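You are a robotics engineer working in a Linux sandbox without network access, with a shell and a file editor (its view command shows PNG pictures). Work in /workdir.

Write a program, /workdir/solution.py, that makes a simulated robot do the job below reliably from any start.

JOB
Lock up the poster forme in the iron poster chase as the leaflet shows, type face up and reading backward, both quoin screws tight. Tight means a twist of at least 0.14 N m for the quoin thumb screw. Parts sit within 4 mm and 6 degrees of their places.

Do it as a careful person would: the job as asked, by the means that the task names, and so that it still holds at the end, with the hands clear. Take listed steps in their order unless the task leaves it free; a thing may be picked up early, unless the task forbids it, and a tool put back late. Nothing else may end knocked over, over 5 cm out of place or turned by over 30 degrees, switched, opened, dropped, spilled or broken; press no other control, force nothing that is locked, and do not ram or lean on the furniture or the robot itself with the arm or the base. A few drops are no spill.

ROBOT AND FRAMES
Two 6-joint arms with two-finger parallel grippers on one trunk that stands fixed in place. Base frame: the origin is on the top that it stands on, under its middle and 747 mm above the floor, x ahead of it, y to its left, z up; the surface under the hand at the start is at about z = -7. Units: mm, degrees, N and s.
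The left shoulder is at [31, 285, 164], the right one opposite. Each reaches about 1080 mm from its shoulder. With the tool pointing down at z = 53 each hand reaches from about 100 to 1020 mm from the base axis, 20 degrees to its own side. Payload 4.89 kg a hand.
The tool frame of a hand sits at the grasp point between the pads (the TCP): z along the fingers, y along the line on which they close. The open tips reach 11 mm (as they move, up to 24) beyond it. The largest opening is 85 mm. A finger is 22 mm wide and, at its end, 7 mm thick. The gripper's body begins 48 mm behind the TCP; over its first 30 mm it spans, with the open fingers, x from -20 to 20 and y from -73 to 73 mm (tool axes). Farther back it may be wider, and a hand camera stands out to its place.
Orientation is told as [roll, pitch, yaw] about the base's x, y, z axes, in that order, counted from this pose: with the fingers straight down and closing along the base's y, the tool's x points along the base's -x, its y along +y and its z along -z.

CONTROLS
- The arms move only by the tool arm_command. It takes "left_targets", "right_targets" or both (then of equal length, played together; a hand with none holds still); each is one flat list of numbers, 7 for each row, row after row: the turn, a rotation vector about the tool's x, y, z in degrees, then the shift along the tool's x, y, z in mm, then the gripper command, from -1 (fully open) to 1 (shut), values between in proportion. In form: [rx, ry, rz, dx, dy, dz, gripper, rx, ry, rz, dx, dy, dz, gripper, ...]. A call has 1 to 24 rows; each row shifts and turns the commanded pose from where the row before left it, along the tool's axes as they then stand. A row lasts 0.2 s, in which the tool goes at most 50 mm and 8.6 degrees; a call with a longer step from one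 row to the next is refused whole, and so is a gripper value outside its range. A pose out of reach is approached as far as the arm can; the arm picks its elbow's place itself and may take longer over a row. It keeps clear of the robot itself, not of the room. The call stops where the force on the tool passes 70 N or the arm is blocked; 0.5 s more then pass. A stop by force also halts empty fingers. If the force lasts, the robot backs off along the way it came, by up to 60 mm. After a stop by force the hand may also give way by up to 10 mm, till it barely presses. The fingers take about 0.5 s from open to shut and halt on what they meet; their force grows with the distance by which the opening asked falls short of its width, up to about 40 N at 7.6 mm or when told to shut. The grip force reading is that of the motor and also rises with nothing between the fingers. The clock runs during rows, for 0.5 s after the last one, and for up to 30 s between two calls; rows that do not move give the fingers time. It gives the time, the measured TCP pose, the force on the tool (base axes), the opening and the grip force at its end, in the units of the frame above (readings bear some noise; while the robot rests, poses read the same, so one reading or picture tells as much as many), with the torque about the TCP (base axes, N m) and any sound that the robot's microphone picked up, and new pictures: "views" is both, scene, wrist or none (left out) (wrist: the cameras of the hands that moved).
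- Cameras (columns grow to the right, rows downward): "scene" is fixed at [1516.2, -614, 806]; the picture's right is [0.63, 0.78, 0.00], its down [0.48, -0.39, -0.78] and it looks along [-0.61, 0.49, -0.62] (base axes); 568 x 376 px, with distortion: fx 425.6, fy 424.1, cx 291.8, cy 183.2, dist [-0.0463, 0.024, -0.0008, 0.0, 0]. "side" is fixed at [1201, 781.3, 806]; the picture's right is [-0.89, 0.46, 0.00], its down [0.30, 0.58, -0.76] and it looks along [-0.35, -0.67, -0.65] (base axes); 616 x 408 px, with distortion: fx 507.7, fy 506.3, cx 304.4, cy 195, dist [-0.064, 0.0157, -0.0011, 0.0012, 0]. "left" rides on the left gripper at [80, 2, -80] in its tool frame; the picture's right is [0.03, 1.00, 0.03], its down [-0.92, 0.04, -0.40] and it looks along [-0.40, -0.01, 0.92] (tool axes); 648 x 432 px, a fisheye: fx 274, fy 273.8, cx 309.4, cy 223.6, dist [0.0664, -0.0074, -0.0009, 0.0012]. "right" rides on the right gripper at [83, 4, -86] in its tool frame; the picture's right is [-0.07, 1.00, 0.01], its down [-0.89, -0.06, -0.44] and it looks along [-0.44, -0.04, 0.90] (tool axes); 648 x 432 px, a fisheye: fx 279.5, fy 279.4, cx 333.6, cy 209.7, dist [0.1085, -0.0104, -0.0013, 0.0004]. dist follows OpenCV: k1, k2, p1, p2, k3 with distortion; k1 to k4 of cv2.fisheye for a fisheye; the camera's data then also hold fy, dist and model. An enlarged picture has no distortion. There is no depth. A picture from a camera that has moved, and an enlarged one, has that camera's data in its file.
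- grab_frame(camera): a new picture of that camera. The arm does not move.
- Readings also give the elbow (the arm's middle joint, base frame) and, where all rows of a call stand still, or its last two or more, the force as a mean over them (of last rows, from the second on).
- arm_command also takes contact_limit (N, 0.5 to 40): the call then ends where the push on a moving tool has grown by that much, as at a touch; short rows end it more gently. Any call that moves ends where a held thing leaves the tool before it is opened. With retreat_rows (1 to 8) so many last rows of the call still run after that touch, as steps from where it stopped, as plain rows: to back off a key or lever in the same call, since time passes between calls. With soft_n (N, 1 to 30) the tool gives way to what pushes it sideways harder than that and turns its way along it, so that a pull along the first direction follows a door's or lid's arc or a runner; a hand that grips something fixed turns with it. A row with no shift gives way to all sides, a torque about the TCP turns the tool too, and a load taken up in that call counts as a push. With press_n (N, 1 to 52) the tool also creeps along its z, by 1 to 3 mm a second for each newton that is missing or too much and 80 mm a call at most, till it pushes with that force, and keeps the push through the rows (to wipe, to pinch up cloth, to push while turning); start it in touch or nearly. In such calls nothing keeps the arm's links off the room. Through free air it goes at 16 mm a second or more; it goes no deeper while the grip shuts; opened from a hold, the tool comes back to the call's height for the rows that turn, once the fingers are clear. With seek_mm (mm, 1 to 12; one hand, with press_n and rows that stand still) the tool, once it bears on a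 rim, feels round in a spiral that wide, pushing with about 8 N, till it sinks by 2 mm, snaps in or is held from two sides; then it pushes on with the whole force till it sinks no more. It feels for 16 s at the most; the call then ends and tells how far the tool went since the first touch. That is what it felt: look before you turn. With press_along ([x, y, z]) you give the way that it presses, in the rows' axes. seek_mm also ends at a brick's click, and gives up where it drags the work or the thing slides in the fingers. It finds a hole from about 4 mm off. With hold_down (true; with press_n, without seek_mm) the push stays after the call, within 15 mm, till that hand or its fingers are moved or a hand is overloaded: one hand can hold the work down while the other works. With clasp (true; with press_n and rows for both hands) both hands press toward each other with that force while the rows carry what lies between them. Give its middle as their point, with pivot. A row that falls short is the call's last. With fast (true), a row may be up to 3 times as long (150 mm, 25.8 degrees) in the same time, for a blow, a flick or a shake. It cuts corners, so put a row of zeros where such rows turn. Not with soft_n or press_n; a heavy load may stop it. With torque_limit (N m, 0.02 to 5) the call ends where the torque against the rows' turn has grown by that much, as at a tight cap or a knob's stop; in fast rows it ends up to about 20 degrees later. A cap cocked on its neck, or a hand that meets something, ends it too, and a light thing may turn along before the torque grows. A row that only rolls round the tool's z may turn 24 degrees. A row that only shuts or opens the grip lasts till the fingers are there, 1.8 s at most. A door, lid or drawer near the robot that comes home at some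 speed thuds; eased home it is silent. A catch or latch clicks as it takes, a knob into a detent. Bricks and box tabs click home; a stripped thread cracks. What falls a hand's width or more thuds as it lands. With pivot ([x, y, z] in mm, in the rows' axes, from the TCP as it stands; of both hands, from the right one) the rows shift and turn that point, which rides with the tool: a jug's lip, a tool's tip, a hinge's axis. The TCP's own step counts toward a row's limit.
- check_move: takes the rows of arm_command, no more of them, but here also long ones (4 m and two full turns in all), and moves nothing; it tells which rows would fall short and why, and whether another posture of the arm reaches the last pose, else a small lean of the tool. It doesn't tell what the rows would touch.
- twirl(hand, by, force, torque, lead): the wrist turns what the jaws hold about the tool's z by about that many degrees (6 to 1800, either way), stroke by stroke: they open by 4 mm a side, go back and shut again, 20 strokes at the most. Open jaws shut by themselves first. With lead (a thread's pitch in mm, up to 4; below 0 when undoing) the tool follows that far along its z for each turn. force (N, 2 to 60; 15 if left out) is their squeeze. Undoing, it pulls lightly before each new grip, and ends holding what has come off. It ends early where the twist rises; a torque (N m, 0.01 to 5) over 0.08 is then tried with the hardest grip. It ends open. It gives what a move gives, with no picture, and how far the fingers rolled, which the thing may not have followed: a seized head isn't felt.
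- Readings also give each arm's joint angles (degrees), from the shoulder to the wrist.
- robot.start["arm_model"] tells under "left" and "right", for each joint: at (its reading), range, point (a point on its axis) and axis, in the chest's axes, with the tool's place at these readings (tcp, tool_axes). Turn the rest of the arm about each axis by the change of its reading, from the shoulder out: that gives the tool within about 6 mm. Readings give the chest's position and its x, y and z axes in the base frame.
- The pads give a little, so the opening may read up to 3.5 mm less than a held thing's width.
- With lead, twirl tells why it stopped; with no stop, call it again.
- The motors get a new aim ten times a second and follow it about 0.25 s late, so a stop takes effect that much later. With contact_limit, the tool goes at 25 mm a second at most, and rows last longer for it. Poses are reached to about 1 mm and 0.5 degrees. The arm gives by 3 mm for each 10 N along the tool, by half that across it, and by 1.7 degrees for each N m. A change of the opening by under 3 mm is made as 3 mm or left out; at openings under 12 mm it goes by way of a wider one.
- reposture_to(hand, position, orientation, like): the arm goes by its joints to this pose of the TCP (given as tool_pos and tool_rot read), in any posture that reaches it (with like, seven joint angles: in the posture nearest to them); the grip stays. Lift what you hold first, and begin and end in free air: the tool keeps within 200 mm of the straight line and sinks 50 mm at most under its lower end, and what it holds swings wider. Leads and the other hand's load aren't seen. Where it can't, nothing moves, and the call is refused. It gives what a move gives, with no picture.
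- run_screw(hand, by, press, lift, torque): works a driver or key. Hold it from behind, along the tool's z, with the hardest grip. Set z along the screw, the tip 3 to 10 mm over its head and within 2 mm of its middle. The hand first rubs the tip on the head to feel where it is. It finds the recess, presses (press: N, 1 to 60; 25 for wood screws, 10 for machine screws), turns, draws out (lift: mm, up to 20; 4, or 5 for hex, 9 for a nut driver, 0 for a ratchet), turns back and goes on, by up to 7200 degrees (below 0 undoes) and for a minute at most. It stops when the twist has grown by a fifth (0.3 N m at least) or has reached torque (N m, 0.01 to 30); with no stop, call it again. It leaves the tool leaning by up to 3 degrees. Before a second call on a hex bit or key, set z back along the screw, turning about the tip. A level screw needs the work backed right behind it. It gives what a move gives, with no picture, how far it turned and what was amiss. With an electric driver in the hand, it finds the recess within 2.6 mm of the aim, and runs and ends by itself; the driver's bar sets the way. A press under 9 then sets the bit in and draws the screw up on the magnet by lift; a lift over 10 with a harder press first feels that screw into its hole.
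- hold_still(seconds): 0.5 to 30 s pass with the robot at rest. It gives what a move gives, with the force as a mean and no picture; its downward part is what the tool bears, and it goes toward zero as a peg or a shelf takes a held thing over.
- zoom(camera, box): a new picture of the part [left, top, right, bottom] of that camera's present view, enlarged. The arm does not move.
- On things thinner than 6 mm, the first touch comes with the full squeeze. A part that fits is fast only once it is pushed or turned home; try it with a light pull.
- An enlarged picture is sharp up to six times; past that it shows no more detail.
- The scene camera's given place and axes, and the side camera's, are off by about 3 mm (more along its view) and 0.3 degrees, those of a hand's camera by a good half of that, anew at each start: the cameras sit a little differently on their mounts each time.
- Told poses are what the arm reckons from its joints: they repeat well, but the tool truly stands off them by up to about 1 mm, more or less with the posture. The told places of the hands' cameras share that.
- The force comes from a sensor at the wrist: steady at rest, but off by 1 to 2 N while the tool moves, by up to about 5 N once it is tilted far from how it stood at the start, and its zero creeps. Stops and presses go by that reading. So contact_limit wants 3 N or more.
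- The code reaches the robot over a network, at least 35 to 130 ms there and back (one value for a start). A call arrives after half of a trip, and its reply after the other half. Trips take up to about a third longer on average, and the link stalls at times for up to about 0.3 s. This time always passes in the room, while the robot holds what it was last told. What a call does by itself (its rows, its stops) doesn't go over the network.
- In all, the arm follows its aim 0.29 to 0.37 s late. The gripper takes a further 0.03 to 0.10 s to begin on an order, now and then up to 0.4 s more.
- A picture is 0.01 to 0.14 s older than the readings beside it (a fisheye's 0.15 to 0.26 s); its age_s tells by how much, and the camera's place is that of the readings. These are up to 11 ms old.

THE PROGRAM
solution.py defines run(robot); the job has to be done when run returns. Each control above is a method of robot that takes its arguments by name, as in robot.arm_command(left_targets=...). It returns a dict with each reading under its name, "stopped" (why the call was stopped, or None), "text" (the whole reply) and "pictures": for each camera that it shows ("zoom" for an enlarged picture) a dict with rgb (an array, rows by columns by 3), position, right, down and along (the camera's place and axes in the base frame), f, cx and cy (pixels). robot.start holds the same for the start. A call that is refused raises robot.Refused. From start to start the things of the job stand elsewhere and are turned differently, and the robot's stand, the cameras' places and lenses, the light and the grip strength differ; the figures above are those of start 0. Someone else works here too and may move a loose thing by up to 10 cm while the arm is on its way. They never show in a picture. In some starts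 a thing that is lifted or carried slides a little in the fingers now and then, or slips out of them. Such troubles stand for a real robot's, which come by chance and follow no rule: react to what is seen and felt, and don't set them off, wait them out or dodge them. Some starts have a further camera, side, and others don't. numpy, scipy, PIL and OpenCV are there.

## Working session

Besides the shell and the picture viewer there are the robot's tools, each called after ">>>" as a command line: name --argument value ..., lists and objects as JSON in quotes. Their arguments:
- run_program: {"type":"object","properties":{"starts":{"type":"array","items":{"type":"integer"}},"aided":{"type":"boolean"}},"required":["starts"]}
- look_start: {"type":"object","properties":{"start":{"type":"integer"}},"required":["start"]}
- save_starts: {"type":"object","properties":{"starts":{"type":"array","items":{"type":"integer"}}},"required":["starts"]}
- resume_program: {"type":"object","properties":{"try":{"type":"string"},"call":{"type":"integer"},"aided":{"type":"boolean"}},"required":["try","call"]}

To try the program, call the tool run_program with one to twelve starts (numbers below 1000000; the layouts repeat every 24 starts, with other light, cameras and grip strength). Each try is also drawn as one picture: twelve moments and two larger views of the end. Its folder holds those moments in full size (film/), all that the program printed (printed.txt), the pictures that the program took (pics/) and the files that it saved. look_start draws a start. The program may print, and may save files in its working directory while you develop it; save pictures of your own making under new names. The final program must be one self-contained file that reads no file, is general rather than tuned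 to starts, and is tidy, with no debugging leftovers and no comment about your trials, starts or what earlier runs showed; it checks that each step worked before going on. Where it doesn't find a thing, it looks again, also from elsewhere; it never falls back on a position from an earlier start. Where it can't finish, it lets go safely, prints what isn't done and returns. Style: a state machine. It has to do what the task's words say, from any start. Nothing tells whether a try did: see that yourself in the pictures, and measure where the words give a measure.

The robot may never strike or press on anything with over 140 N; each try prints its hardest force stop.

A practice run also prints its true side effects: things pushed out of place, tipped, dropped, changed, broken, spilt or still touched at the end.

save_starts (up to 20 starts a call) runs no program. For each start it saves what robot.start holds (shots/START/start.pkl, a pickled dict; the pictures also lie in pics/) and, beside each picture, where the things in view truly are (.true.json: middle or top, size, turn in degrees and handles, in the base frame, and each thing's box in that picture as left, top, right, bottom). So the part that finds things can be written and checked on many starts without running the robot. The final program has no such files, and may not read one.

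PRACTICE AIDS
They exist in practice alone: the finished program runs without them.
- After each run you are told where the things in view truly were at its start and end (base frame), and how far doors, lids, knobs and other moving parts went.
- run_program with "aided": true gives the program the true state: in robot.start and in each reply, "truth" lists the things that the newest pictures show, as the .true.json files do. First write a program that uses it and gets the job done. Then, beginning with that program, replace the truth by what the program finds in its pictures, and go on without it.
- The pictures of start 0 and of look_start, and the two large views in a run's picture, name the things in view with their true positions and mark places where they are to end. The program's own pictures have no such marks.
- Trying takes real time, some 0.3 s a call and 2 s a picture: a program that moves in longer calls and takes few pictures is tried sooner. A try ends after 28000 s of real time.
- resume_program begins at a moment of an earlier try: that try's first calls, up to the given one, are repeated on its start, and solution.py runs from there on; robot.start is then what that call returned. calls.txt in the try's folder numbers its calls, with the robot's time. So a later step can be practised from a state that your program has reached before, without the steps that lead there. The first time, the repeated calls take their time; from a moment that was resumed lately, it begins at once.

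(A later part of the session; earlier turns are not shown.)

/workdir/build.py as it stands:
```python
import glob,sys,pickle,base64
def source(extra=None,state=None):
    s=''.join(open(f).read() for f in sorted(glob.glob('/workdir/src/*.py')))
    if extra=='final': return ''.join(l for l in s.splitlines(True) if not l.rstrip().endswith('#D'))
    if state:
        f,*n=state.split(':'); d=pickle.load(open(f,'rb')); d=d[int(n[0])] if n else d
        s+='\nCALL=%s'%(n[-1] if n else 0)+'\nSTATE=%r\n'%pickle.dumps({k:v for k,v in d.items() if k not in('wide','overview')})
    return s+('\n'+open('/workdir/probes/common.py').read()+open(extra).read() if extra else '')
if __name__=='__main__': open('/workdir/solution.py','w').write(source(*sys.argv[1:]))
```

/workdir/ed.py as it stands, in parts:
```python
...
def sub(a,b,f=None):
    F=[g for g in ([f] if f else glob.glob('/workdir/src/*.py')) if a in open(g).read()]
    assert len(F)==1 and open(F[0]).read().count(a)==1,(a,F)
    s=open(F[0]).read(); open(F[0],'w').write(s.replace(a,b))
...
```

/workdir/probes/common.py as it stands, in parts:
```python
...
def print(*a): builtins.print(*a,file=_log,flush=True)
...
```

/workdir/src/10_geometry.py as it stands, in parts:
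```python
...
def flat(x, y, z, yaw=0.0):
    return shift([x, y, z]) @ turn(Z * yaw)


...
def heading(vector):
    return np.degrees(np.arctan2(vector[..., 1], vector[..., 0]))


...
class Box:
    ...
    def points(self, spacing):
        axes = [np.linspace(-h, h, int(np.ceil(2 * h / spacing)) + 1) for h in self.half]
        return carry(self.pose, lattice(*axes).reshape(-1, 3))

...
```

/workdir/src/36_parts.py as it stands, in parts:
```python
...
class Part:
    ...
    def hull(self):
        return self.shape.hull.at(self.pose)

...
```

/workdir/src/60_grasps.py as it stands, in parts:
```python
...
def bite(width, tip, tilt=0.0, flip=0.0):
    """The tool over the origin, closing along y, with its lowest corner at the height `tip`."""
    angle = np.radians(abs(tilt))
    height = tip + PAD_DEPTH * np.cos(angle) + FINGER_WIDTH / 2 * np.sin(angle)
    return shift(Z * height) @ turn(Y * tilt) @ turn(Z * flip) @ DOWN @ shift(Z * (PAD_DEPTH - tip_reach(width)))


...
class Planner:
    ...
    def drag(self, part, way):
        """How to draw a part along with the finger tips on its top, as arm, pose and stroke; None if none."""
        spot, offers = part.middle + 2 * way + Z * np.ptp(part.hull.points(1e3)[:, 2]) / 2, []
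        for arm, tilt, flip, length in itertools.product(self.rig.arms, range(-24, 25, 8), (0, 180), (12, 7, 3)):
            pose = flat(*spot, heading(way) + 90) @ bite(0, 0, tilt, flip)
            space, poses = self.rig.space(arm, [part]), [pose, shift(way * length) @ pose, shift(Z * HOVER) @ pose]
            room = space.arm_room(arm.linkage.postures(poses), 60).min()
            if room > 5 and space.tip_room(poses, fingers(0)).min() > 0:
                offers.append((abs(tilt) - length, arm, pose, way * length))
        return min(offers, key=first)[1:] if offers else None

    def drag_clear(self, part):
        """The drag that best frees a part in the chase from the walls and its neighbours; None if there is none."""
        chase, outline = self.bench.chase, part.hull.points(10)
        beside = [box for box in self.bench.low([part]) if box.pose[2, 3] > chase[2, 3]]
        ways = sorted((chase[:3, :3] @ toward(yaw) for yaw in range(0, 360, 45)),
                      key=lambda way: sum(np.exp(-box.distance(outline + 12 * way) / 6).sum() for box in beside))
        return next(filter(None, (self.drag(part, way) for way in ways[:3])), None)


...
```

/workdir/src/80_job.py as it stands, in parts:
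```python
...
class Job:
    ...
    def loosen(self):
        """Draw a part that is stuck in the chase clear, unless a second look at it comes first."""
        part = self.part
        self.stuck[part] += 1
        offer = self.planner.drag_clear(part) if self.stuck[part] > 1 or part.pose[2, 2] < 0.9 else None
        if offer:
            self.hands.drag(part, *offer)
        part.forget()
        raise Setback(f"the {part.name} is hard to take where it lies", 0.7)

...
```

```bash
cd /workdir && cat src/36_parts.py src/48_bench.py
```

```text
# ----------------------------------------------------------------------------
# Finding the loose parts
# ----------------------------------------------------------------------------
BELIEVABLE, CLEAR = 0.55, 0.75


@dataclass(eq=False)
class Part:
    kind: str
    shape: Shape
    pose: np.ndarray = None
    place: np.ndarray = None
    last_seen: np.ndarray = None
    lead: float = 0.0   # how much better it has looked this way round than the other
    home: bool = False  # pushed until it bore, or screwed tight

    @property
    def name(self):
        return f"letter {self.kind}" if self.kind in GLYPHS else self.kind

    @property
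    def hull(self):
        return self.shape.hull.at(self.pose)

    @property
    def middle(self):
        return self.hull.pose[:3, 3]

    @property
    def rest(self):
        return max(self.rests(), key=lambda rest: rest[2, :3] @ self.pose[2, :3])

    def forget(self):
        self.last_seen, self.pose, self.home = self.middle, None, False

    def near_place(self, distance, angle):
        if self.pose is None or self.pose[2, 2] < 0.99:
            return False
        period = 360 if self.kind in GLYPHS and self.kind != "I" else 180
        askew = abs(wrap(heading(self.pose[:, 0]) - heading(self.place[:, 0]), period))
        x, y, z = (self.pose - self.place)[:3, 3]
        return np.hypot(x, y) < distance and z < 3 and (askew < angle or self.kind == "screw")

    def boxes(self, pose=None):
        """The room that it takes up at a pose, or where it lies."""
        boxes = [self.shape.hull]
        if self.kind == "quoin":
            boss = 2 * BOSS_RADIUS * self.shape.size[2] / BOSS_TOP
            boxes = [self.shape.solids[0], Box.standing(boss, boss, 0, self.shape.size[2])]
        elif self.kind == "screw":
            width, _, height = self.shape.size
            boxes = [Box.standing(width, width, height * STEM / SCREW_TOP, height), self.shape.solids[-1]]
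        return [box.at(self.pose if pose is None else pose) for box in boxes]

    def rests(self):
        """Its poses when it lies on each of its faces, over the origin."""
        rests = []
        for face in FACES[self.kind]:
            middle = carry(turn(face), self.shape.hull.pose[:3, 3])
            rests.append(shift([*-middle[:2], -carry(turn(face), self.shape.edges)[..., 2].min()]) @ turn(face))
        return rests


def inked(part, points):
    """Which points of a letter, in its own frame, lie on its printing face."""
    scale = part.shape.size[1] / BODY
    outlines = [scale * np.reshape(flat_list, (-1, 2)) for flat_list in GLYPHS[part.kind]]
    return np.array([sum(cv2.pointPolygonTest(np.float32(outline), (x, y), False) > 0 for outline in outlines) == 1
                     for x, y, _ in points.tolist()])


def stem_doubt(view, part, pose):
    """How far a view shows a screw's stem on the wrong side of its head, or none on the right side."""
    head, doubt = part.shape.solids[0].at(pose), 0.0
    centre, axis = head.pose[:3, 3], head.pose[:3, 2]
    aside = 6 * unit(np.cross(axis + 1e-3, view.eye - centre))
    for side in (1, -1)[:1 + (axis[2] < 0.9)]:
        points = centre + side * np.outer(head.half[2] + np.linspace(3, 12, 10), axis)
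        points = points[view.sees(points, [box.grown(1).at(pose) for box in part.shape.solids[:-1]])]
        if len(points) > 3:
            lanes = [points + np.multiply.outer(lane + np.array([[-0.2], [0], [0.2]]), aside) for lane in (0, -1, 1)]
            stem, *flanks = (np.log(view.colours(view.project(lane)) + 40).mean(0) for lane in lanes)
            left, right = (stem - flank - 0.7 * (stem - flank).mean(1, keepdims=True) for flank in flanks)
            shown = np.clip(np.median((left * right).sum(1)) / 0.014 - 0.3, 0, 1)
            doubt += 0.5 * shown if side > 0 else 0.25 * (1 - shown)
    return doubt


def colour_doubt(views, part, pose):
    """How badly the colours on top of a part at this pose suit it; 0 if they suit it well."""
    up = max((X, -X, Y, -Y, Z, -Z), key=lambda axis: axis @ pose[2, :3])
    face_up = part.kind in GLYPHS and up[2] > 0
    box = part.shape.hull if face_up else part.shape.solids[0]
    points = box.grown(np.where(up, 0, -1.5)).points(2.5)
    points = points[points @ up > (points @ up).max() - 0.1]
    ink, placed, doubts = inked(part, points) if face_up else None, carry(pose, points), []
    for view in views:
        seen = view.sees(placed)
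        if seen.mean() > 0.6:
            colours = view.colours(view.project(placed[seen]))
            tints = -np.diff(colours, axis=1) / (colours.mean(1, keepdims=True) + 20)
            material, doubt = part.kind if part.kind in TINTS else "wood", 0.0
            if face_up:
                material = "red ink" if part.kind in "SALE" else "black ink"
                likeness = -unit(tints[:, 1] - tints[:, 1].mean()) @ unit(ink[seen] - ink[seen].mean())
                tints, doubt = tints[ink[seen]], 0.5 * max(0, 0.75 - likeness) * (part.kind != "I")
            elif material == "wood":
                doubt = max(0, np.ptp(np.percentile(tints[:, 1], [15, 85])) - 0.1)
            elif material == "screw":
                doubt = stem_doubt(view, part, pose)
            tint = np.median(tints, 0)
            doubts.append(doubt + 2 * np.abs(tint - np.clip(tint, *TINTS[material])).sum())
    return min(doubts, default=0.2)


def weigh(views, part, rest, stand, play=3.0, screens=()):
    """Fit a part that rests near a level pose; returns its score and its pose."""
    shape = part.shape.at(rest)
    swing = np.degrees(play / norm(shape.hull.half[:2]))
    for share in (1, 0.35):
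        spans = dict(x=share * play, y=share * play, rz=share * swing)
        if part.kind == "screw" and abs(rest[2, 2]) > 0.9:
            del spans["rz"]
        stand, _, support = fit(views, shape, stand, spans, screens)
    return support - colour_doubt(views, part, stand @ rest), stand @ rest


def weigh_perched(views, part, pose, play, screens=()):
    """Fit a part that may lie raised and tilted on other things; returns its score and its pose."""
    for share in (1, 0.6, 0.3):
        frame = flat(*carry(pose, part.shape.hull.pose[:3, 3]), heading(pose[:, np.abs(pose[2, :2]).argmin()]))
        shape, reach = part.shape.at(inverse(frame) @ pose), share * play
        rx, ry, rz = np.degrees(reach / np.maximum([*shape.hull.half[1::-1], norm(shape.hull.half[:2])], 25))
        level, upright = dict(x=reach, y=reach, rz=rz), dict(z=1.5 * reach, rx=1.3 * rx, ry=1.3 * ry)
        for spans, spreads in ((upright, level), (level, upright)):
            frame, _, support = fit(views, shape, frame, spans, screens, **spreads)
        pose = frame @ shape.solids[0].pose @ inverse(part.shape.solids[0].pose)
    return support - colour_doubt(views, part, pose), pose


def weigh_screw(views, part, pose, z, screens=()):
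    """The score and the pose of the likeliest way for a screw to lie, if its head shows where this pose has it."""
    head, found = part.shape.solids[0].pose[:3, 3], []
    ray = carry(pose, head) - np.mean([view.eye for view in views], 0)
    for rest in part.rests():
        for yaw in range(0, 360, 20 if abs(rest[2, 2]) < 0.9 else 360):
            lying = carry(flat(0, 0, z, yaw) @ rest, head) - carry(pose, head)
            found.append(weigh(views, part, rest, flat(*(ray * lying[2] / ray[2] - lying)[:2], z, yaw), 4, screens))
    return max(found, key=first)


def look_alike(views, part, pose, score, parts, screens=()):
    """The letter, if any, that suits the views better than this one at its pose; it is given that spot."""
    if part.kind not in GLYPHS or pose[2, 2] < 0.99:
        return None
    fits = [(*weigh(views, other, np.eye(4), pose @ turn(Z * spin), 2, screens), other)
            for other in parts if other.kind in GLYPHS and other is not part for spin in (0, 180)]
    rival, found, other = max(fits, key=first)
    if rival < max(score + 0.05, BELIEVABLE + 0.1):
        return None
    other.pose, other.home = found, False
    print('  look-alike',part.kind,other.kind,f([score,rival],2))#D
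    return other


def sightings(chart, part, z, count, toppled, allowed=True):
    """Scored poses at which the part may lie, the best first."""
    found = []
    for rest in part.rests()[:None if toppled else 1]:
        for stand in chart.search(part.shape.at(rest).upper_half(), z, count, allowed=allowed):
            for spin in (0, 180) if part.kind in GLYPHS or rest[2, 2] < 0.9 else (0,):
                score, pose = weigh(chart.views, part, rest, stand @ turn(Z * spin), 3 * chart.step)
                found.append((score - (0.06 if part.kind == "screw" else 0.14) * (rest[2, 2] < 0.9), pose))
    return sorted(found, key=lambda one: -one[0])


def find_perched(chart, part, z, taken):
    """The pose at which a part lies on or against the boxes that stand on a top of height z, or None."""
    def meets(pose, margin):
        return any(part.boxes(pose)[0].grown(margin).meets(box) for box in taken)

    def best(found, count, overlap):
        ranked = (pose for _, pose in sorted(found, key=first, reverse=True))
        return itertools.islice((pose for pose in ranked if meets(pose, overlap) and not meets(pose, -overlap)), count)

    found = []
    for rest, height in itertools.product(part.rests(), z + np.arange(4, 40, 8)):
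        top = part.shape.at(rest).upper_half()
        allowed = chart.outside([box.grown(-3) for box in taken if box.points(1e4)[:, 2].max() > height + 6])
        for tilt in map(turn, np.array([0 * X, X, -X, Y, -Y]) * [28, min(28, 1200 / top.size[0]), 0]):
            for stand in chart.search(top.at(tilt), height, 2, allowed=allowed):
                found.append(weigh(chart.views, part, tilt @ rest, stand, 4))
    for count, play in ((30, 5), (6, 3)):
        found = [weigh_perched(chart.views, part, pose, play) for pose in best(found, count, play + 2)]
    print('  perches',f(sorted(o[0] for o in found),2))#D
    return next(best([one for one in found if one[0] > CLEAR - 0.07], 1, 3), None)


def identify(chart, parts, z, taken, toppled, within=True):
    """Give poses to as many of the parts as the chart shows outside the boxes that are taken."""
    taken = list(taken)
    for _ in range(4):
        missing = {part.kind: part for part in parts if part.pose is None}
        allowed = chart.outside([box.grown(-3) for box in taken]) & within
        offers = [(score, kind, pose) for kind, part in missing.items()
                  for score, pose in sightings(chart, part, z, 4, kind in toppled, allowed) if score > BELIEVABLE]
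        before = len(taken)
        for score, kind, pose in sorted(offers, key=first, reverse=True):
            part = next((part for part in parts if part.kind == kind and part.pose is None), None)
            if part and not any(part.boxes(pose)[0].grown(-4).meets(box) for box in taken):
                other = look_alike(chart.views, part, pose, score, parts)
                if not other:
                    part.pose = weigh_screw(chart.views, part, pose, z)[1] if kind == "screw" else pose
                taken.append((other or part).hull)
        if len(taken) == before:
            break


# ----------------------------------------------------------------------------
# What is known of the things on the bench
# ----------------------------------------------------------------------------
FORME = [["beech stick"], "TNIRP", ["rule"], "ELAS", ["beech stick"], ["quoin"]]
PLAY, WITHIN_A_PUSH = 0.1, 25.0


class Bench:
    def __init__(self):
        self.chase, self.scale = np.eye(4), 1.0
        self.cards, self.parts = [], []
        self.extent = np.empty((0, 2))
        self.step = 0  # the index of the first part that is not in its place

    @property
    def top(self):
        return self.chase[2, 3] - self.scale * PLATE_THICKNESS

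    @property
    def plate(self):
        """The room over the chase's plate."""
        return Box.standing(*self.scale * PLATE, -PLATE_THICKNESS, 60).at(self.chase)

    def lay_out(self):
        """List the parts in the leaflet's order, each with its place in the chase."""
        self.parts = []
        (left, head), rows = self.scale * INSIDE / 2 * [-1, 1], []

        def add(kind, x, y, z=0.0, yaw=0.0):
            self.parts.append(Part(kind, SHAPES[kind].scaled(self.scale), place=self.chase @ flat(x, y, z, yaw)))

        for row in FORME:
            right = left
            for kind in row:
                width, depth, _ = self.scale * SHAPES[kind].size + PLAY
                rows.append((kind, right + width / 2, head - depth / 2))
                right += width
            head -= depth
        right = left + self.scale * SHAPES["rule"].size[0] + 4 * PLAY
        stick, quoin = (self.scale * SHAPES[kind].size[1] for kind in ("side stick", "quoin"))
        bosses = [(rows[-1][1] + 1.2, (head + depth - self.scale * INSIDE[1] / 2) / 2), ((right + stick - left) / 2, 0)]
        for entry in rows[:-1]:
            add(*entry)
        add("side stick", right + stick / 2, 0, yaw=90)
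        add("quoin", *bosses[0])
        add("quoin", *bosses[1], yaw=90)
        for boss in bosses:
            add("screw", *boss, self.scale * BOSS_TOP)
        self.parts.append(Part("block", SHAPES["block"]))

    @property
    def steps(self):
        return [part for part in self.parts if part.place is not None]

    def locks(self):
        """For the foot and the side: the stick, the quoin behind it and the quoin's screw."""
        return [self.steps[-6::2], self.steps[-5::2]]

    def screens(self):
        return [one.solids[0] for one in self.cards]

    def tall(self):
        """The cards, with room at their sides, and their struts; the leaflet needs room above it too."""
        boxes = []
        for face, _, *struts in (one.solids for one in self.cards):
            extra = 13.5 * Z * (face.pose[:3, 2] @ self.chase[:3, 1] > 0)
            boxes += [Box(face.pose @ shift(extra), face.half + extra + 12 * Y), *struts]
        return boxes

    def fixtures(self):
        """The chase, the cards' feet, and the space behind the cards, where other work lies."""
        behind = Box.between([-450, 335, -20], [450, 650, 150])
        feet = [one.solids[1].at(shift(Z * (self.top + 2 - one.solids[1].pose[2, 3]))) for one in self.cards]
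        return [*(box.at(self.chase) for box in (*CHASE.scaled(self.scale).solids, behind)), *feet]

    def note_extent(self):
        """The bench's top reaches at least as far as things have been seen to lie on it."""
        boxes = [CHASE.solids[-1].at(self.chase), *(one.solids[1] for one in self.cards)]
        corners = [box.points(1e4)[:, :2] for box in (*boxes, *(part.hull for part in self.lying()))]
        corners = np.vstack([self.extent, *corners])
        self.extent = np.array([corners.min(0), corners.max(0)])

    def supports(self, points):
        """Which points are known to lie over the bench."""
        return ((points[..., :2] > self.extent[0]) & (points[..., :2] < self.extent[1])).all(-1)

    def in_chase(self, points):
        return (np.abs(carry(inverse(self.chase), points)[..., :2]) < self.scale * INSIDE / 2).all(-1)

    def ground(self, points):
        """The height of the bench, the chase's bed or the type that is set, under each point."""
        heights = np.where(self.in_chase(points), self.chase[2, 3], self.top)
        for part in self.lying(self.parts[self.step:]):
            if part.kind in (*GLYPHS, "rule"):
                over = part.hull.grown(1e3 * Z).distance(points) < 2
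                heights = np.where(over, part.pose[2, 3] + part.shape.size[2], heights)
        return heights

    def settled(self, part, pose):
        """The pose in which a part comes to lie when it is let go."""
        part = Part(part.kind, part.shape, pose)
        stand = pose @ inverse(part.rest)
        return flat(*part.middle[:2], self.ground(part.middle), heading(stand[:, 0])) @ part.rest

    def neighbours(self, part):
        return [box.grown(-0.7) for box in self.low([part]) if box.distance(part.middle) < 110]

    def shows(self, view, part, share=0.3):
        """Whether enough of a part's top is in sight."""
        return view.sees(carry(part.pose @ inverse(part.rest), part.shape.at(part.rest).upper_half().points)).mean() > share

    def confirm(self, views, part, play):
        """Refine a part's pose by the views, or forget it if they don't bear it out."""
        rest, near = part.rest, self.neighbours(part)
        score, pose = weigh(views, part, rest, part.pose @ inverse(rest), play, near)
        guesses = [(0, 8), (0, 15)]
        if part.shape.size[0] > 100 and not self.in_chase(part.middle):
            guesses += [(lengthwise, 12) for lengthwise in range(-96, 97, 24) if lengthwise]
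        for lengthwise, wider in guesses:
            if score < CLEAR:
                rival, moved = weigh(views, part, rest, part.pose @ shift(X * lengthwise) @ inverse(rest), wider, near)
                if rival > max(score + 0.05, BELIEVABLE) + 0.07 * bool(lengthwise):
                    score, pose = rival, moved
        dump('see',views[-1],part,part.pose,[(b.pose,b.half) for b in near])#D
        if part.kind == "screw" and not part.near_place(20, 3):
            rival, tipped = weigh_screw(views, part, pose, (pose @ inverse(rest))[2, 3], near)
            if rival > max(score + 0.07, CLEAR - 0.09):
                score, pose = rival, tipped
        if part.kind in ("N", "S") and not self.in_chase(part.middle):
            rival, spun = weigh(views, part, rest, pose @ inverse(rest) @ turn(Z * 180), 1, near)
            part.lead += score - rival
            print('  lead',f([score,rival,part.lead],2))#D
            if part.lead < 0:
                score, pose, part.lead = rival, spun, -part.lead
        print('  see',part.kind,f(score,2),'moved',f((pose-part.pose)[:2,3]),f(turn_between(part.pose,pose)[2]),'at',f(carry(inverse(part.place),pose[:3,3])[:2]) if part.place is not None else '')#D
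        if not look_alike(views, part, pose, score, self.parts, near) and score > BELIEVABLE - 0.1:
            part.pose = pose
        else:
            part.forget()
        return part.pose is not None

    def take_stock(self, views, spot, held):
        """Check the parts that the views show round a spot, and look there for those that are lost."""
        for part in self.lying(held):
            clear = [view for view in views if self.shows(view, part, 0.9)]
            if clear and not self.in_chase(part.middle) and norm(part.middle - spot) < 170:
                self.confirm(clear, part, 5)
        for _, quoin, screw in self.locks():
            if screw.pose is None and quoin.near_place(15, 6):
                seats = (quoin.pose @ shift(Z * self.scale * (BOSS_TOP - depth)) for depth in (FREE_DEPTH, 10, STEM))
                score, pose = max((weigh(views, screw, np.eye(4), seat) for seat in seats), key=first)
                screw.pose = pose if score > CLEAR else None
        chart = Chart(views, spot - 230, spot + 230, 1.5)
        identify(chart, self.parts, self.top, self.low(held), FACES)
        bed = self.chase[2, 3]
        taken = [box for box in self.low(held) if box.pose[2, 3] > bed]
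        identify(chart, self.parts, bed, taken, FACES, self.in_chase(chart.points(bed)))
        chart = Chart(views, spot - 170, spot + 170, 1.5)
        for part in self.steps:
            if part.pose is None and part.last_seen is not None and len(views) > 1:
                part.pose = find_perched(chart, part, self.top, self.low(held))

    def check_forme(self, views):
        """Refine the poses of the parts in the chase; two views also show if one rides on its neighbours."""
        for part in self.lying():
            if self.in_chase(part.middle) and self.confirm(views, part, 3) and len(views) > 1 and part.kind != "screw":
                near, rest = self.neighbours(part), part.rest
                level = weigh(views, part, rest, part.pose @ inverse(rest), 1, near)[0]
                score, pose = weigh_perched(views, part, part.pose, 5, near)
                if score>level+0.06 and abs(pose[2,3]-part.pose[2,3])>2: print('  rides?',part.kind,f([level,score],2),f(pose[2,3]-part.pose[2,3]),f(norm(views[0].eye-views[1].eye),0))#D
                if score > max(level + 0.1, CLEAR) and pose[2, 3] > part.pose[2, 3] + 5:
                    part.pose = pose

    def lying(self, without=()):
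        return [part for part in self.parts if part.pose is not None and part not in without]

    def loose(self, without=()):
        """The parts of the forme that have not been brought to their places yet."""
        done = [part for index, part in enumerate(self.steps)
                if part.near_place(WITHIN_A_PUSH if index <= self.step else 6, 8)]
        return [part for part in self.lying([*without, *done]) if part.place is not None]

    def crowding(self, part):
        """The loose parts round this one, the nearest first."""
        distances = {other: part.hull.distance(other.hull.points(10)).min() for other in self.loose([part])}
        return [other for other in sorted(distances, key=distances.get) if distances[other] < 110]

    def low(self, without=()):
        return [*self.fixtures(), *(box for part in self.lying(without) for box in part.boxes())]
```

```bash
cd /workdir && cat src/45_arm.py src/50_rig.py; ls runs/037_start213 runs/037_start213/pics | tail -50; cat probes/common.py probes/full.py probes/short.py
```

```text
# ----------------------------------------------------------------------------
# One arm of the robot
# ----------------------------------------------------------------------------
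class Setback(Exception):
    """A step did not work; the weight tells how much of the job's patience that uses up."""

    def __init__(self, message, weight=1.0):
        super().__init__(message)
        self.weight = weight


class Arm:
    def __init__(self, robot, name, readings):
        self.robot, self.name, self.readings = robot, name, readings
        self.linkage = Linkage(1 if name == "left" else -1)
        self.asked = WIDE
        self.held, self.hold, self.gripped = None, None, 0.0
        self.correction, self.offset = np.eye(4), np.zeros(3)
        self.lens = View(robot.start["pictures"][name])
        self.mount = inverse(self.pose) @ self.lens.told

    def read(self, what):
        return np.array(self.readings[f"{self.name}_{what}"], float)

    @property
    def pose(self):
        roll, pitch, yaw = self.read("tool_rot")
        return flat(*(self.read("tool_pos") - self.offset), yaw) @ turn(Y * pitch) @ turn(X * roll) @ DOWN

    @property
    def posture(self):
        return self.linkage.postures(self.pose)[0]

    @property
    def opening(self):
        return float(self.read("opening"))

    @property
    def force(self):
        return self.read("contact_force")

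    @property
    def load(self):
        return self.held.boxes(self.hold) if self.held else []

    def balls(self, posture):
        upper, lower = self.linkage.body(posture[None])
        load = [np.insert(box.points(30), 3, 0, 1) for box in self.load]
        hand = placed_balls(self.linkage.poses(posture), np.vstack([hand_balls(WIDE), *load]))
        return np.hstack([upper[:, ::2], lower[:, ::2], hand])[0]

    def call(self, control, **arguments):
        try:
            reply = getattr(self.robot, control)(**arguments)
        except self.robot.Refused as refusal:
            raise Setback(f"{control} was refused: {refusal}") from None
        self.readings.update(reply)
        return reply

    def play(self, poses, **options):
        """Send the tool through the poses, one for each row. Returns why it was stopped, if it was."""
        rows = [[*turn_between(one, other), *(inverse(one) @ other)[:3, 3], 1 - 2 * self.asked / WIDE]
                for one, other in zip([self.pose, *poses], poses)]
        for index in range(0, len(rows), 24):
            targets = {f"{self.name}_targets": np.ravel(rows[index:index + 24]).tolist()}
            stopped = self.call("arm_command", **targets, **options)["stopped"]
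            if self.held and self.opening < self.gripped - 3.5:
                part, self.held = self.held, None
                part.pose = self.pose @ self.hold
                part.forget()
                raise Setback(f"the {part.name} has slipped out of the jaws")
            if stopped and "blocked" in stopped:
                raise Setback(f"the {self.name} arm was blocked", 5)
            if stopped:
                return stopped
        return None

    def straight(self, goal, stride=12.0, **options):
        start = self.pose
        way, spin = goal[:3, 3] - start[:3, 3], turn_between(start, goal)
        count = int(max(norm(way) / stride, norm(spin) / min(stride, 7))) + 1
        shares = np.arange(1, count + 1) / count
        return self.play([shift(share * way) @ start @ turn(share * spin) for share in shares], **options)

    def slide(self, way, stride=12.0, **options):
        return self.straight(shift(way) @ self.pose, stride, **options)

    def feel(self, way, force=3.0, stride=2.5):
        """Move gently; tells whether the tool met something."""
        return bool(self.slide(way, stride, contact_limit=force))

    def feel_to(self, goal, force=3.0, stride=2.5):
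        """Move gently to where a pose is; tells whether the tool was held up on the way."""
        self.feel((goal - self.pose)[:3, 3], force, stride)
        return norm((goal - self.pose)[:3, 3]) > 3

    def settle(self, goal, tolerance=0.4):
        for _ in range(3):
            if norm(goal[:3, 3] - self.pose[:3, 3]) < tolerance and norm(turn_between(self.pose, goal)) < 0.4:
                break
            if self.straight(goal):
                raise Setback(f"the {self.name} hand was held up")

    def travel(self, postures):
        poses = self.linkage.poses(postures)
        costs = [max(norm(other[:3, 3] - one[:3, 3]) / 42, norm(turn_between(one, other)) / 7.5, 1e-6)
                 for one, other in zip(poses, poses[1:])]
        progress = np.cumsum([0, *costs])
        pace = np.cumsum([0.5, *np.ones(int(progress[-1])), 0.5])
        rows = np.column_stack([np.interp(pace / pace[-1] * progress[-1], progress, column) for column in postures.T])
        return self.play(self.linkage.poses(rows))

    def grip(self, opening):
        self.asked = float(np.clip(opening, 0, WIDE))
        self.play([self.pose] * 2)

    def view(self, picture):
        view = View(picture, self.screens())
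        view.arm, view.tool = self, shift(self.offset) @ self.pose
        self.correct(view)
        return view

    def correct(self, view):
        view.pose = shift(-self.offset) @ view.tool @ self.correction @ inverse(view.tool) @ view.told

    def screens(self):
        """The parts of the gripper that stand in its camera's view."""
        opening = max(self.opening, 0)
        links = [Box.between([-21, side * (opening / 2 - 1), tip_reach(opening) - 34], [21, side * 78, -110])
                 for side in (-1, 1)]
        boxes = [*(box.grown(1.5) for box in fingers(opening)), *links, Box.between([-36, -50, -48], [36, 50, -150])]
        return [box.at(self.pose) for box in boxes]


# ----------------------------------------------------------------------------
# Both arms and the cameras at the bench: getting about and taking pictures
# ----------------------------------------------------------------------------
def ball_points(centre, radius):
    return centre + radius * np.array([toward(yaw) for yaw in range(0, 360, 30)])


def surroundings(part, pose):
    """What a close picture of a part takes in; a screw's is wider, so that its knurls don't show."""
    box = part.shape.hull.at(pose)
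    return np.vstack([box.grown(12).points(1e3), ball_points(box.pose[:3, 3], 130 if part.kind == "screw" else 70)])


class Rig:
    def __init__(self, robot, bench):
        self.robot, self.bench = robot, bench
        readings = dict(robot.start)
        self.arms = [Arm(robot, name, readings) for name in ("right", "left")]
        self.fixed = [name for name in ("scene", "side") if name in robot.start["pictures"]]

    def other(self, arm):
        return self.arms[arm is self.arms[0]]

    def space(self, arm, without=()):
        """The room that this arm has while the other one is parked."""
        other = self.other(arm)
        return Space(arm.linkage, [TRUNK, *self.bench.tall()], self.bench.low([arm.held, *without]), self.bench.top,
                     other.balls(PARKED))

    def make_sure_of_room(self, arm, poses):
        if self.space(arm).arm_room(arm.linkage.postures(poses), arm.asked).min() < -3:
            raise Setback(f"the {arm.name} arm has no room where it is to go")

    def go(self, arm, pose, opening=None):
        """Take the hand through free air to a pose; the other arm makes way first."""
        arm.asked = arm.asked if opening is None else opening
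        self.make_sure_of_room(arm, pose)
        other = self.other(arm)
        if norm((other.posture - PARKED) * EFFORT) > 30:
            self.drive(other, PARKED)
        self.drive(arm, arm.linkage.postures(pose)[0])

    def drive(self, arm, posture):
        """Take an arm to a posture, past the other one as it stands."""
        other, opening = self.other(arm), max(arm.opening, arm.asked)
        space = replace(self.space(arm), other=other.balls(other.posture))
        routes = (space.route(arm.posture, posture, opening, arm.load, effort) for effort in (1, 2, 3))
        route = next((route for route in routes if route is not None), None)
        if route is None:
            raise Setback(f"the {arm.name} arm has no free way")
        stopped = arm.travel(route)
        if stopped:
            raise Setback(f"the {arm.name} arm was stopped: {stopped}", 4)

    def viewpoints(self, arm, centre, distance, without=()):
        """Poses from which the hand's camera sees a point, and how good each is (lower is better)."""
        out = unit((centre - arm.linkage.shoulder) * [1, 1, 0])
        sight = arm.mount[:3, 3] + distance * unit(Z - 0.2 * X)
        choices = lattice([0, 8, 16, 24, 32, 40, -12, -24, -36], range(0, 360, 15)).reshape(-1, 2)
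        poses = np.array([shift(centre) @ turn(np.cross(out, Z) * tilt) @ turn(Z * yaw) @ DOWN @ shift(-sight)
                          for tilt, yaw in choices])
        space, postures, opening = self.space(arm, without), arm.linkage.postures(poses), max(arm.opening, 0)
        free = space.arm_room(postures, opening) > 12
        free[free] = space.tip_room(poses[free], [*fingers(opening), *arm.load]) > 10
        eyes = (poses @ arm.mount)[:, :3, 3]
        for box in space.tall:
            free &= ~box.grown(12).hides(centre + 15 * Z, eyes) | (box.distance(centre + 15 * Z) < 22)
        slant = np.degrees(np.arccos(unit(eyes - centre)[:, 2]))
        costs = np.abs(choices[:, 0]) / 2 + slant + norm((postures - arm.posture) * EFFORT) / 40 + awkwardness(postures)
        return poses[free], costs[free]

    def zoom(self, camera, whole, points):
        """An enlarged picture of those of the points that lie in the camera's whole view."""
        pixels = whole.project(np.reshape(points, (-1, 3)))
        middle = np.clip((pixels.min(0) + pixels.max(0)) / 2, 25, whole.size - 25)
        half = np.maximum(np.ptp(pixels, axis=0) / 2, 24)
        box = [*np.maximum(middle - half, 0), *np.minimum(middle + half, whole.size - 1)]
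        return self.arms[0].call("zoom", camera=camera, box=[int(side) for side in box])["pictures"]["zoom"]

    def look(self, arm, points, at_load=False):
        """An enlarged picture of the points from where the hand is."""
        arm.play([arm.pose])
        arm.lens.pose = arm.pose @ arm.mount
        view = arm.view(self.zoom(arm.name, arm.lens, points))
        view.screens += [*self.bench.screens(), *(box.grown(2).at(arm.pose) for box in arm.load if not at_load)]
        return view

    def look_around(self, arm):
        """The whole view of a hand's camera."""
        arm.play([arm.pose])
        view = arm.view(arm.call("grab_frame", camera=arm.name)["pictures"][arm.name])
        view.screens += self.bench.screens()
        return view

    def visit(self, centre, radius, distance, arms=None, shun=()):
        """Take a hand over a point for a picture, away from the eyes of the views to shun; None if it can't be."""
        offers = []
        for arm in arms or self.arms:
            for stretch in (1, 1.25, 1.6, 2.1, 2.8, 0.8):
                for pose, cost in zip(*self.viewpoints(arm, centre, stretch * distance)):
                    likeness = sum(max(0, 110 - norm((pose @ arm.mount)[:3, 3] - view.eye)) for view in shun)
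                    offers.append((cost + 45 * abs(np.log(stretch)) + likeness, arm, pose))
        if not offers:
            return None
        _, arm, pose = min(offers, key=lambda offer: offer[0])
        self.go(arm, pose)
        return self.look(arm, ball_points(centre, radius))


runs/037_start213:
S.pkl
calls.txt
calls2.txt
dump.pkl
film
film.png
log.txt
pics
printed.txt
solution.py

runs/037_start213/pics:
665_zoom.json
665_zoom.png
666_scene.json
666_scene.png
667_left.json
667_left.png
668_right.json
668_right.png
672_zoom.json
672_zoom.png
675_zoom.json
675_zoom.png
685_zoom.json
685_zoom.png
689_zoom.json
689_zoom.png
701_zoom.json
701_zoom.png
705_zoom.json
705_zoom.png
716_zoom.json
716_zoom.png
720_zoom.json
720_zoom.png
724_zoom.json
724_zoom.png
727_zoom.json
727_zoom.png
738_zoom.json
738_zoom.png
742_zoom.json
742_zoom.png
751_zoom.json
751_zoom.png
756_zoom.json
756_zoom.png
import pickle,time
def pack(v): return dict(picture={**v.picture,'rgb':cv2.imencode('.png',v.picture['rgb'])[1]},tool=v.tool,pose=v.pose,screens=[(b.pose,b.half) for b in v.screens])
def f(x,n=1): return ' '.join(f'{v:.{n}f}' for v in np.ravel(x))
def snapshot(job):
    b=job.bench
    return dict(chase=b.chase,scale=b.scale,cards=[([(x.pose,x.half) for x in c.solids],c.edges) for c in b.cards],parts=[(p.kind,p.pose) for p in b.parts],arms=[(a.correction,a.offset) for a in job.rig.arms],home=[p.home for p in b.parts],extent=b.extent,places=[p.place for p in b.parts],seen=[p.last_seen for p in b.parts])
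def restore(job,d):
    b=job.bench; b.chase,b.scale=d['chase'],d['scale']; b.cards=[Shape([Box(*x) for x in s],e) for s,e in d['cards']]
    b.cards=b.cards[:2]; b.lay_out()
    for p,(k,q) in zip(b.parts,d['parts']): p.pose=q
    b.extent=d.get('extent',b.extent); b.note_extent()
    for p,h,q,s in zip(b.parts,d.get('home',[]),d.get('places',[]),d.get('seen',[])): p.home,p.place,p.last_seen=h,q,s
    for a,(c,o) in zip(job.rig.arms,d['arms']): a.correction,a.offset=c,o
import builtins,traceback
_log=open('log.txt','w') if __name__!='solution' else None
def print(*a): builtins.print(*a,file=_log,flush=True)
say=builtins.print
def run(robot):
    try: main(robot)
    except Exception as e:
        print(traceback.format_exc()); say('EXC',repr(e)[:150])
if 'STATE' in globals():
    _init=Job.__init__
    def _resumed(self,robot):
        pics={}
        for c in ('scene','left','right'): pics.update(robot.grab_frame(camera=c)['pictures'])
        robot.start={**robot.hold_still(seconds=0.5),'pictures':pics}; _init(self,robot); _n[0]=CALL+4
    Job.__init__=_resumed
_S={}; _n=[0]
def note(job,state):
    if job.bench.parts: _S[_n[0]]=snapshot(job); pickle.dump(_S,open('S.pkl','wb'))
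    if state.name not in('CHOOSE','DELIVER','FETCH'): print(f'[{_n[0]}]',state.name,job.part and job.part.kind,'t',job.rig.arms[0].readings['t'])
_call=Arm.call
def _counted(self,control,**a):
    _n[0]+=1; r=_call(self,control,**a)
    x=' '.join(l for l in r['text'].split('\n') if not l.startswith(('left_','right_','chest','t:','left j','right j','hardest','stops so')))
    if 'leant' in x or r['stopped'] and 'contact' not in r['stopped'] and 'as was asked' not in r['stopped']: print('  !!',_n[0],x[:200])
    if control not in('zoom','grab_frame'): builtins.print(_n[0],self.name,control,f(self.pose[:3,3]),'P',f(self.posture,0),'F',f(self.force),'o',self.opening,x,file=_log2,flush=True)
    return r
_log2=open('calls2.txt','w') if _log else None
def dump(tag,view,part,*rest):
    with open('dump.pkl','ab') as o: pickle.dump((tag,_n[0],{**pack(view),'picture':{**view.picture,'rgb':cv2.imencode('.jpg',view.picture['rgb'],[1,97,cv2.IMWRITE_JPEG_SAMPLING_FACTOR,cv2.IMWRITE_JPEG_SAMPLING_FACTOR_444])[1]}},part.kind,*rest),o)
Arm.call=_counted
def main(robot):
    job=Job(robot)
    if 'STATE' in globals(): restore(job,pickle.loads(STATE)); job.run(State.CHOOSE)
    else: job.run()
def main(robot):
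    job=Job(robot)
    if 'STATE' in globals(): restore(job,pickle.loads(STATE)); job.run(State.CHOOSE)
    else: job.run()

_note=note
def note(job,state):
    _note(job,state)
    if _n[0]>CALL+90 and state.name=='CHOOSE' and not job.busy_arm: raise Exception('enough')
```

```bash
cd /workdir && python -c "
from PIL import Image
fs=['672','675','685','689','751','756']
ims=[Image.open(f'runs/037_start213/pics/{f}_zoom.png').convert('RGB') for f in fs]
print([i.size for i in ims])
W=Image.new('RGB',(1800,1100))
for k,i in enumerate(ims):
    i.thumbnail((600,550)); W.paste(i,((k%3)*600,(k//3)*550))
W.save('v/a.png')"; sed -n 1,40p runs/037_start213/calls2.txt | cut -c1-200; ls runs/037_start213/film
```

```text
[(648, 648), (648, 648), (648, 648), (648, 648), (648, 648), (648, 648)]
616 left arm_command 793.2 42.2 200.3 P 18 713 200 0 0 12 F -0.4 0.3 0.2 o 85.2 
617 left arm_command 792.9 42.0 200.2 P 18 713 200 0 0 12 F -0.5 0.6 -0.3 o 84.7 
619 left arm_command 766.3 76.9 200.1 P 16 674 200 -0 -0 -136 F 0.2 -0.1 0.3 o 84.7 
620 left arm_command 766.3 76.9 200.2 P 16 674 200 -0 -0 -136 F 0.7 -0.1 0.0 o 84.7 
622 left arm_command 414.3 298.3 419.6 P -2 249 420 0 -0 -0 F -0.4 0.2 -0.4 o 85.2 
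623 right arm_command 784.9 54.1 82.5 P 22 740 82 3 7 -70 F 0.5 0.4 0.4 o 0.0 
624 right arm_command 785.4 54.2 64.9 P 22 740 65 3 7 -70 F -0.1 0.4 0.5 o 0.0 
625 right arm_command 785.7 54.2 46.9 P 22 740 47 3 7 -70 F 0.5 0.4 0.3 o 0.0 stopped in row 18 (right hand): the force on the tool changed by as much as was asked; the commanded pose now lies on the 
626 right arm_command 797.2 54.2 38.8 P 22 750 39 3 7 -70 F -0.7 1.0 0.0 o 0.0 
627 right arm_command 796.6 54.3 79.5 P 22 750 80 3 7 -70 F -0.2 0.3 0.2 o 0.0 
628 right arm_command 796.7 54.4 79.5 P 22 748 80 3 8 -70 F 0.1 0.3 -0.2 o 60.0 
629 right arm_command 781.7 70.9 192.0 P 25 763 192 -0 0 -125 F -0.2 0.3 0.5 o 60.0 
630 right arm_command 781.5 70.8 192.5 P 25 763 192 -0 0 -124 F -0.2 0.3 0.2 o 60.0 
632 right arm_command 797.4 43.4 192.4 P 23 760 192 0 -0 49 F 0.4 0.2 0.7 o 60.0 
633 right arm_command 800.2 37.7 191.8 P 23 760 192 0 -0 83 F -0.1 0.7 0.2 o 60.0 
634 right arm_command 800.1 37.8 191.8 P 23 760 192 0 -0 83 F 0.0 0.5 0.4 o 60.0 
636 right arm_command 782.5 53.2 83.4 P 22 736 83 3 8 -69 F 0.1 0.2 0.2 o 0.0 
637 right arm_command 783.1 54.0 65.3 P 22 737 65 3 8 -70 F 0.4 0.7 0.2 o 0.0 
638 right arm_command 782.6 53.5 65.4 P 22 736 65 3 8 -70 F 0.2 0.7 0.1 o 0.0 
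639 right arm_command 781.7 54.1 64.2 P 22 737 64 2 7 -69 F 0.1 0.5 0.3 o 0.0 
640 right arm_command 781.9 53.6 49.0 P 22 737 49 2 7 -69 F 0.4 0.6 1.1 o 0.0 stopped in row 16 (right hand): the force on the tool changed by as much as was asked; the commanded pose now lies on the 
641 right arm_command 793.6 53.4 42.5 P 22 747 42 2 7 -70 F -0.1 1.2 2.6 o 0.0 
642 right arm_command 793.7 53.8 81.2 P 22 748 81 2 7 -69 F -0.5 0.3 0.1 o 0.0 
643 right arm_command 793.7 53.8 81.0 P 22 748 81 2 7 -69 F -0.3 0.1 -0.1 o 60.0 
644 right arm_command 777.6 70.7 192.7 P 26 758 193 0 -0 -125 F 0.0 0.5 0.0 o 60.0 
645 right arm_command 777.7 70.6 192.9 P 25 758 193 0 0 -125 F -0.2 0.3 0.6 o 60.0 
647 right arm_command 799.2 42.6 192.9 P 23 762 193 0 -0 43 F -0.3 0.1 0.4 o 60.0 
648 right arm_command 802.1 38.6 192.5 P 23 762 192 0 -0 68 F 0.0 0.0 -0.2 o 60.0 
649 right arm_command 802.1 38.7 192.5 P 23 762 192 0 -0 68 F 0.1 0.1 -0.1 o 60.0 
651 right arm_command 782.2 53.5 84.1 P 22 737 84 3 7 -70 F 0.2 -0.3 -0.3 o 0.0 
652 right arm_command 782.6 53.7 64.0 P 22 737 64 3 7 -70 F 0.0 0.1 -0.5 o 0.0 
653 right arm_command 782.3 53.6 65.1 P 22 735 65 3 8 -69 F 0.3 0.0 -0.5 o 0.0 
654 right arm_command 782.4 53.6 65.2 P 22 736 65 3 7 -70 F 0.1 0.2 -0.2 o 0.0 
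655 right arm_command 783.2 53.4 47.9 P 22 737 48 3 7 -70 F 0.5 1.3 1.3 o 0.0 stopped in row 17 (right hand): the force on the tool changed by as much as was asked; the commanded pose now lies on the 
656 right arm_command 794.5 53.6 41.8 P 22 747 42 3 7 -70 F -0.3 0.7 2.8 o 0.0 
657 right arm_command 794.5 53.9 81.1 P 22 747 81 3 7 -70 F 0.2 0.4 0.0 o 0.0 
658 right arm_command 794.5 53.9 80.9 P 22 747 81 3 7 -70 F 0.3 0.5 0.1 o 60.0 
659 right arm_command 779.0 70.2 193.0 P 25 760 193 -0 0 -125 F 0.1 0.1 0.1 o 60.0 
660 right arm_command 779.2 70.1 192.8 P 25 761 193 -0 0 -125 F 0.0 0.2 0.2 o 60.0 
662 right arm_command 799.3 42.8 192.5 P 23 762 192 0 0 43 F -0.2 0.2 0.4 o 60.0 
00_0s.png
01_43s.png
02_82s.png
03_147s.png
04_206s.png
05_335s.png
06_529s.png
07_725s.png
08_947s.png
09_1105s.png
10_1232s.png
11_1399s.png
```

View /workdir/v/a.png

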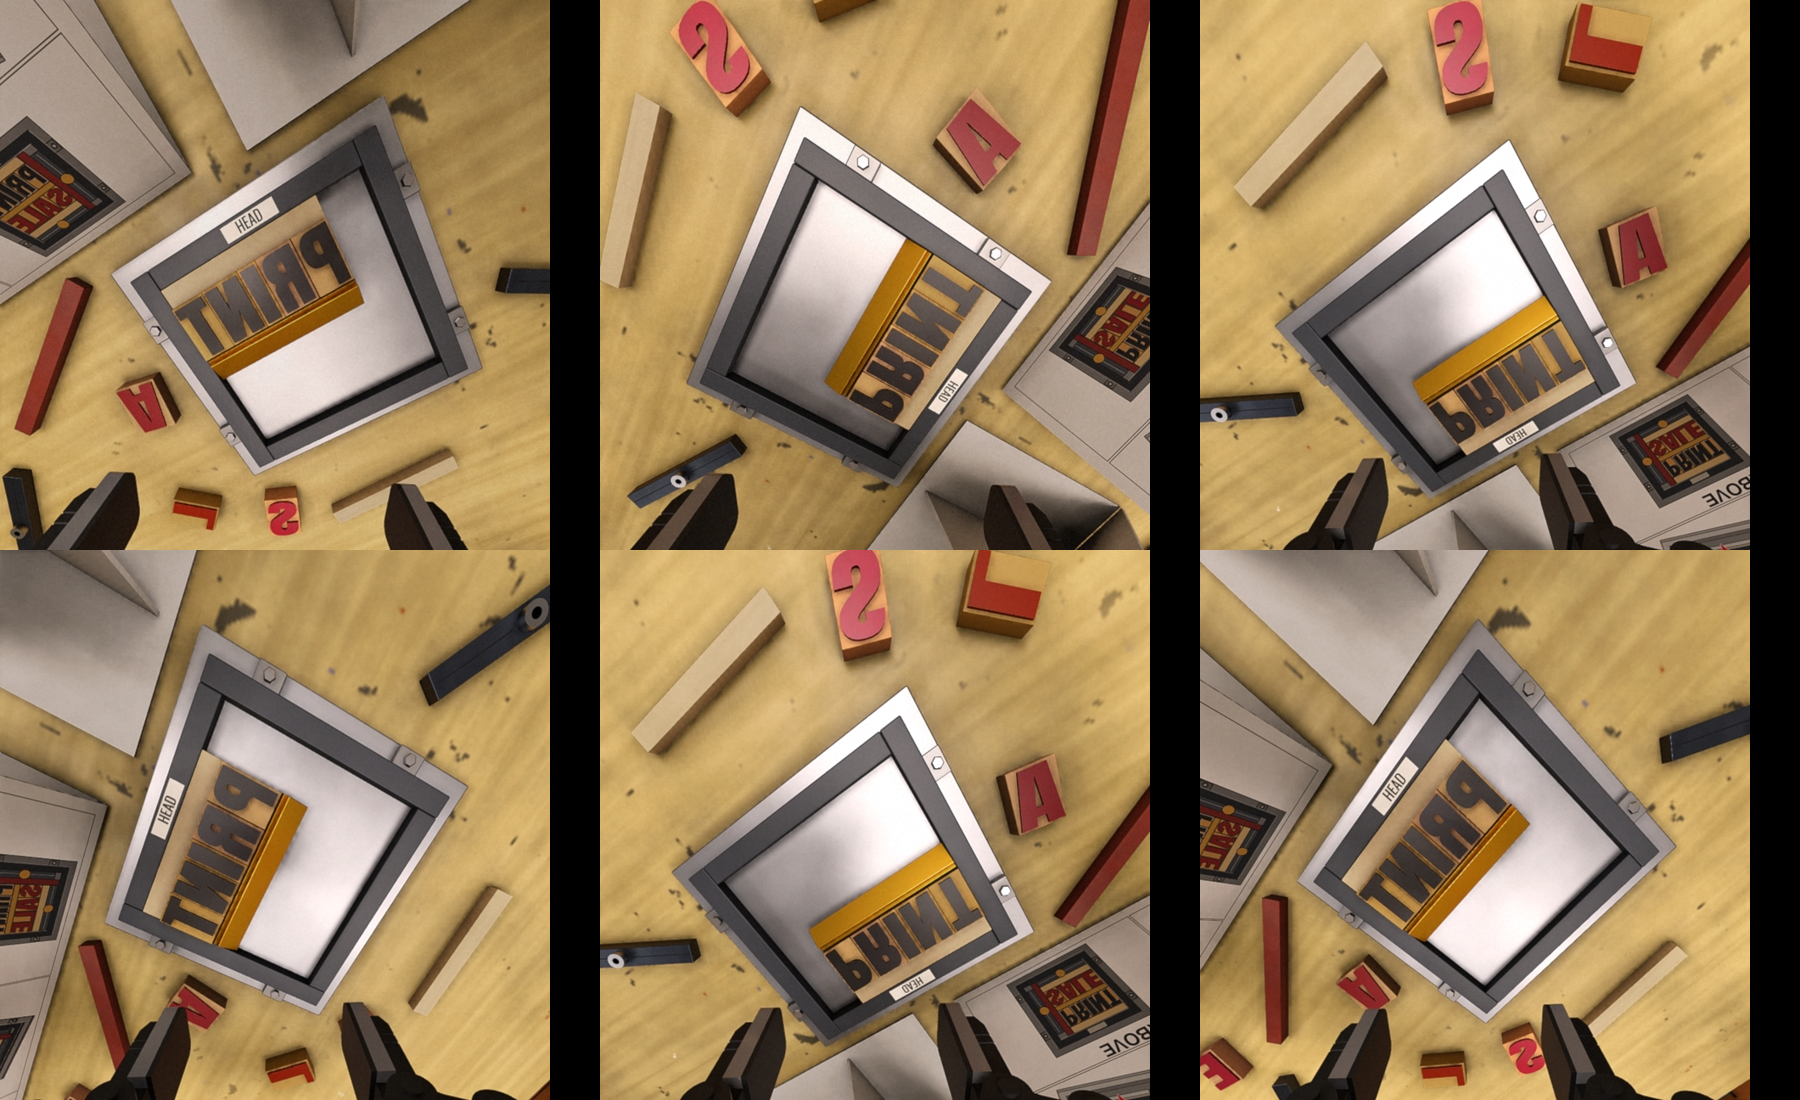

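```bash
cd /workdir && cat ed.py && cat > e.py <<'EOF'
from ed import *
sub('''        spot, offers = part.middle + 2 * way + Z * np.ptp(part.hull.points(1e3)[:, 2]) / 2, []
        for arm, tilt, flip, length in itertools.product(self.rig.arms, range(-24, 25, 8), (0, 180), (12, 7, 3)):
            pose = flat(*spot, heading(way) + 90) @ bite(0, 0, tilt, flip)
''','''        top, offers = part.middle + Z * np.ptp(part.hull.points(1e3)[:, 2]) / 2, []
        spots = (2,) if part.pose[2, 2] > 0.9 else (-4, -2, 2)  # a toppled part may lean, with its top edge behind
        choices = itertools.product(self.rig.arms, range(-24, 25, 8), (0, 180), (12, 7, 3), spots)
        for arm, tilt, flip, length, ahead in choices:
            pose = flat(*(top + ahead * way), heading(way) + 90) @ bite(0, 0, tilt, flip)
''')
sub('''offers.append((abs(tilt) - length, arm, pose, way * length))''','''offers.append((abs(tilt) - length + ahead, arm, pose, way * length))''')
sub('''    def drag_clear(self, part):
        """The drag that best frees a part in the chase from the walls and its neighbours; None if there is none."""
''','''    def drag_clear(self, part, attempt):
        """One of the drags that free a part in the chase from the walls and its neighbours; None if there is none."""
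''')
sub('''        return next(filter(None, (self.drag(part, way) for way in ways[:3])), None)''','''        return next(filter(None, (self.drag(part, way) for way in np.roll(ways[:4], -attempt, 0))), None)''')
sub('''        offer = self.planner.drag_clear(part) if self.stuck[part] > 1 or part.pose[2, 2] < 0.9 else None
''','''        attempt = self.stuck[part] - 1 - (part.pose[2, 2] > 0.9)
        offer = self.planner.drag_clear(part, attempt) if attempt >= 0 else None
''')
EOF
python e.py && python build.py probes/short.py runs/036_start213/S.pkl:611
```

```text
import glob
def sub(a,b,f=None):
    F=[g for g in ([f] if f else glob.glob('/workdir/src/*.py')) if a in open(g).read()]
    assert len(F)==1 and open(F[0]).read().count(a)==1,(a,F)
    s=open(F[0]).read(); open(F[0],'w').write(s.replace(a,b))
def cut(a,z,b):
    F=[g for g in glob.glob('/workdir/src/*.py') if a in open(g).read()]
    assert len(F)==1 and open(F[0]).read().count(a)==1,(a,F)
    s=open(F[0]).read(); i=s.index(a); j=s.index(z,i+1) if z else len(s); open(F[0],'w').write(s[:i]+b+s[j:])
```

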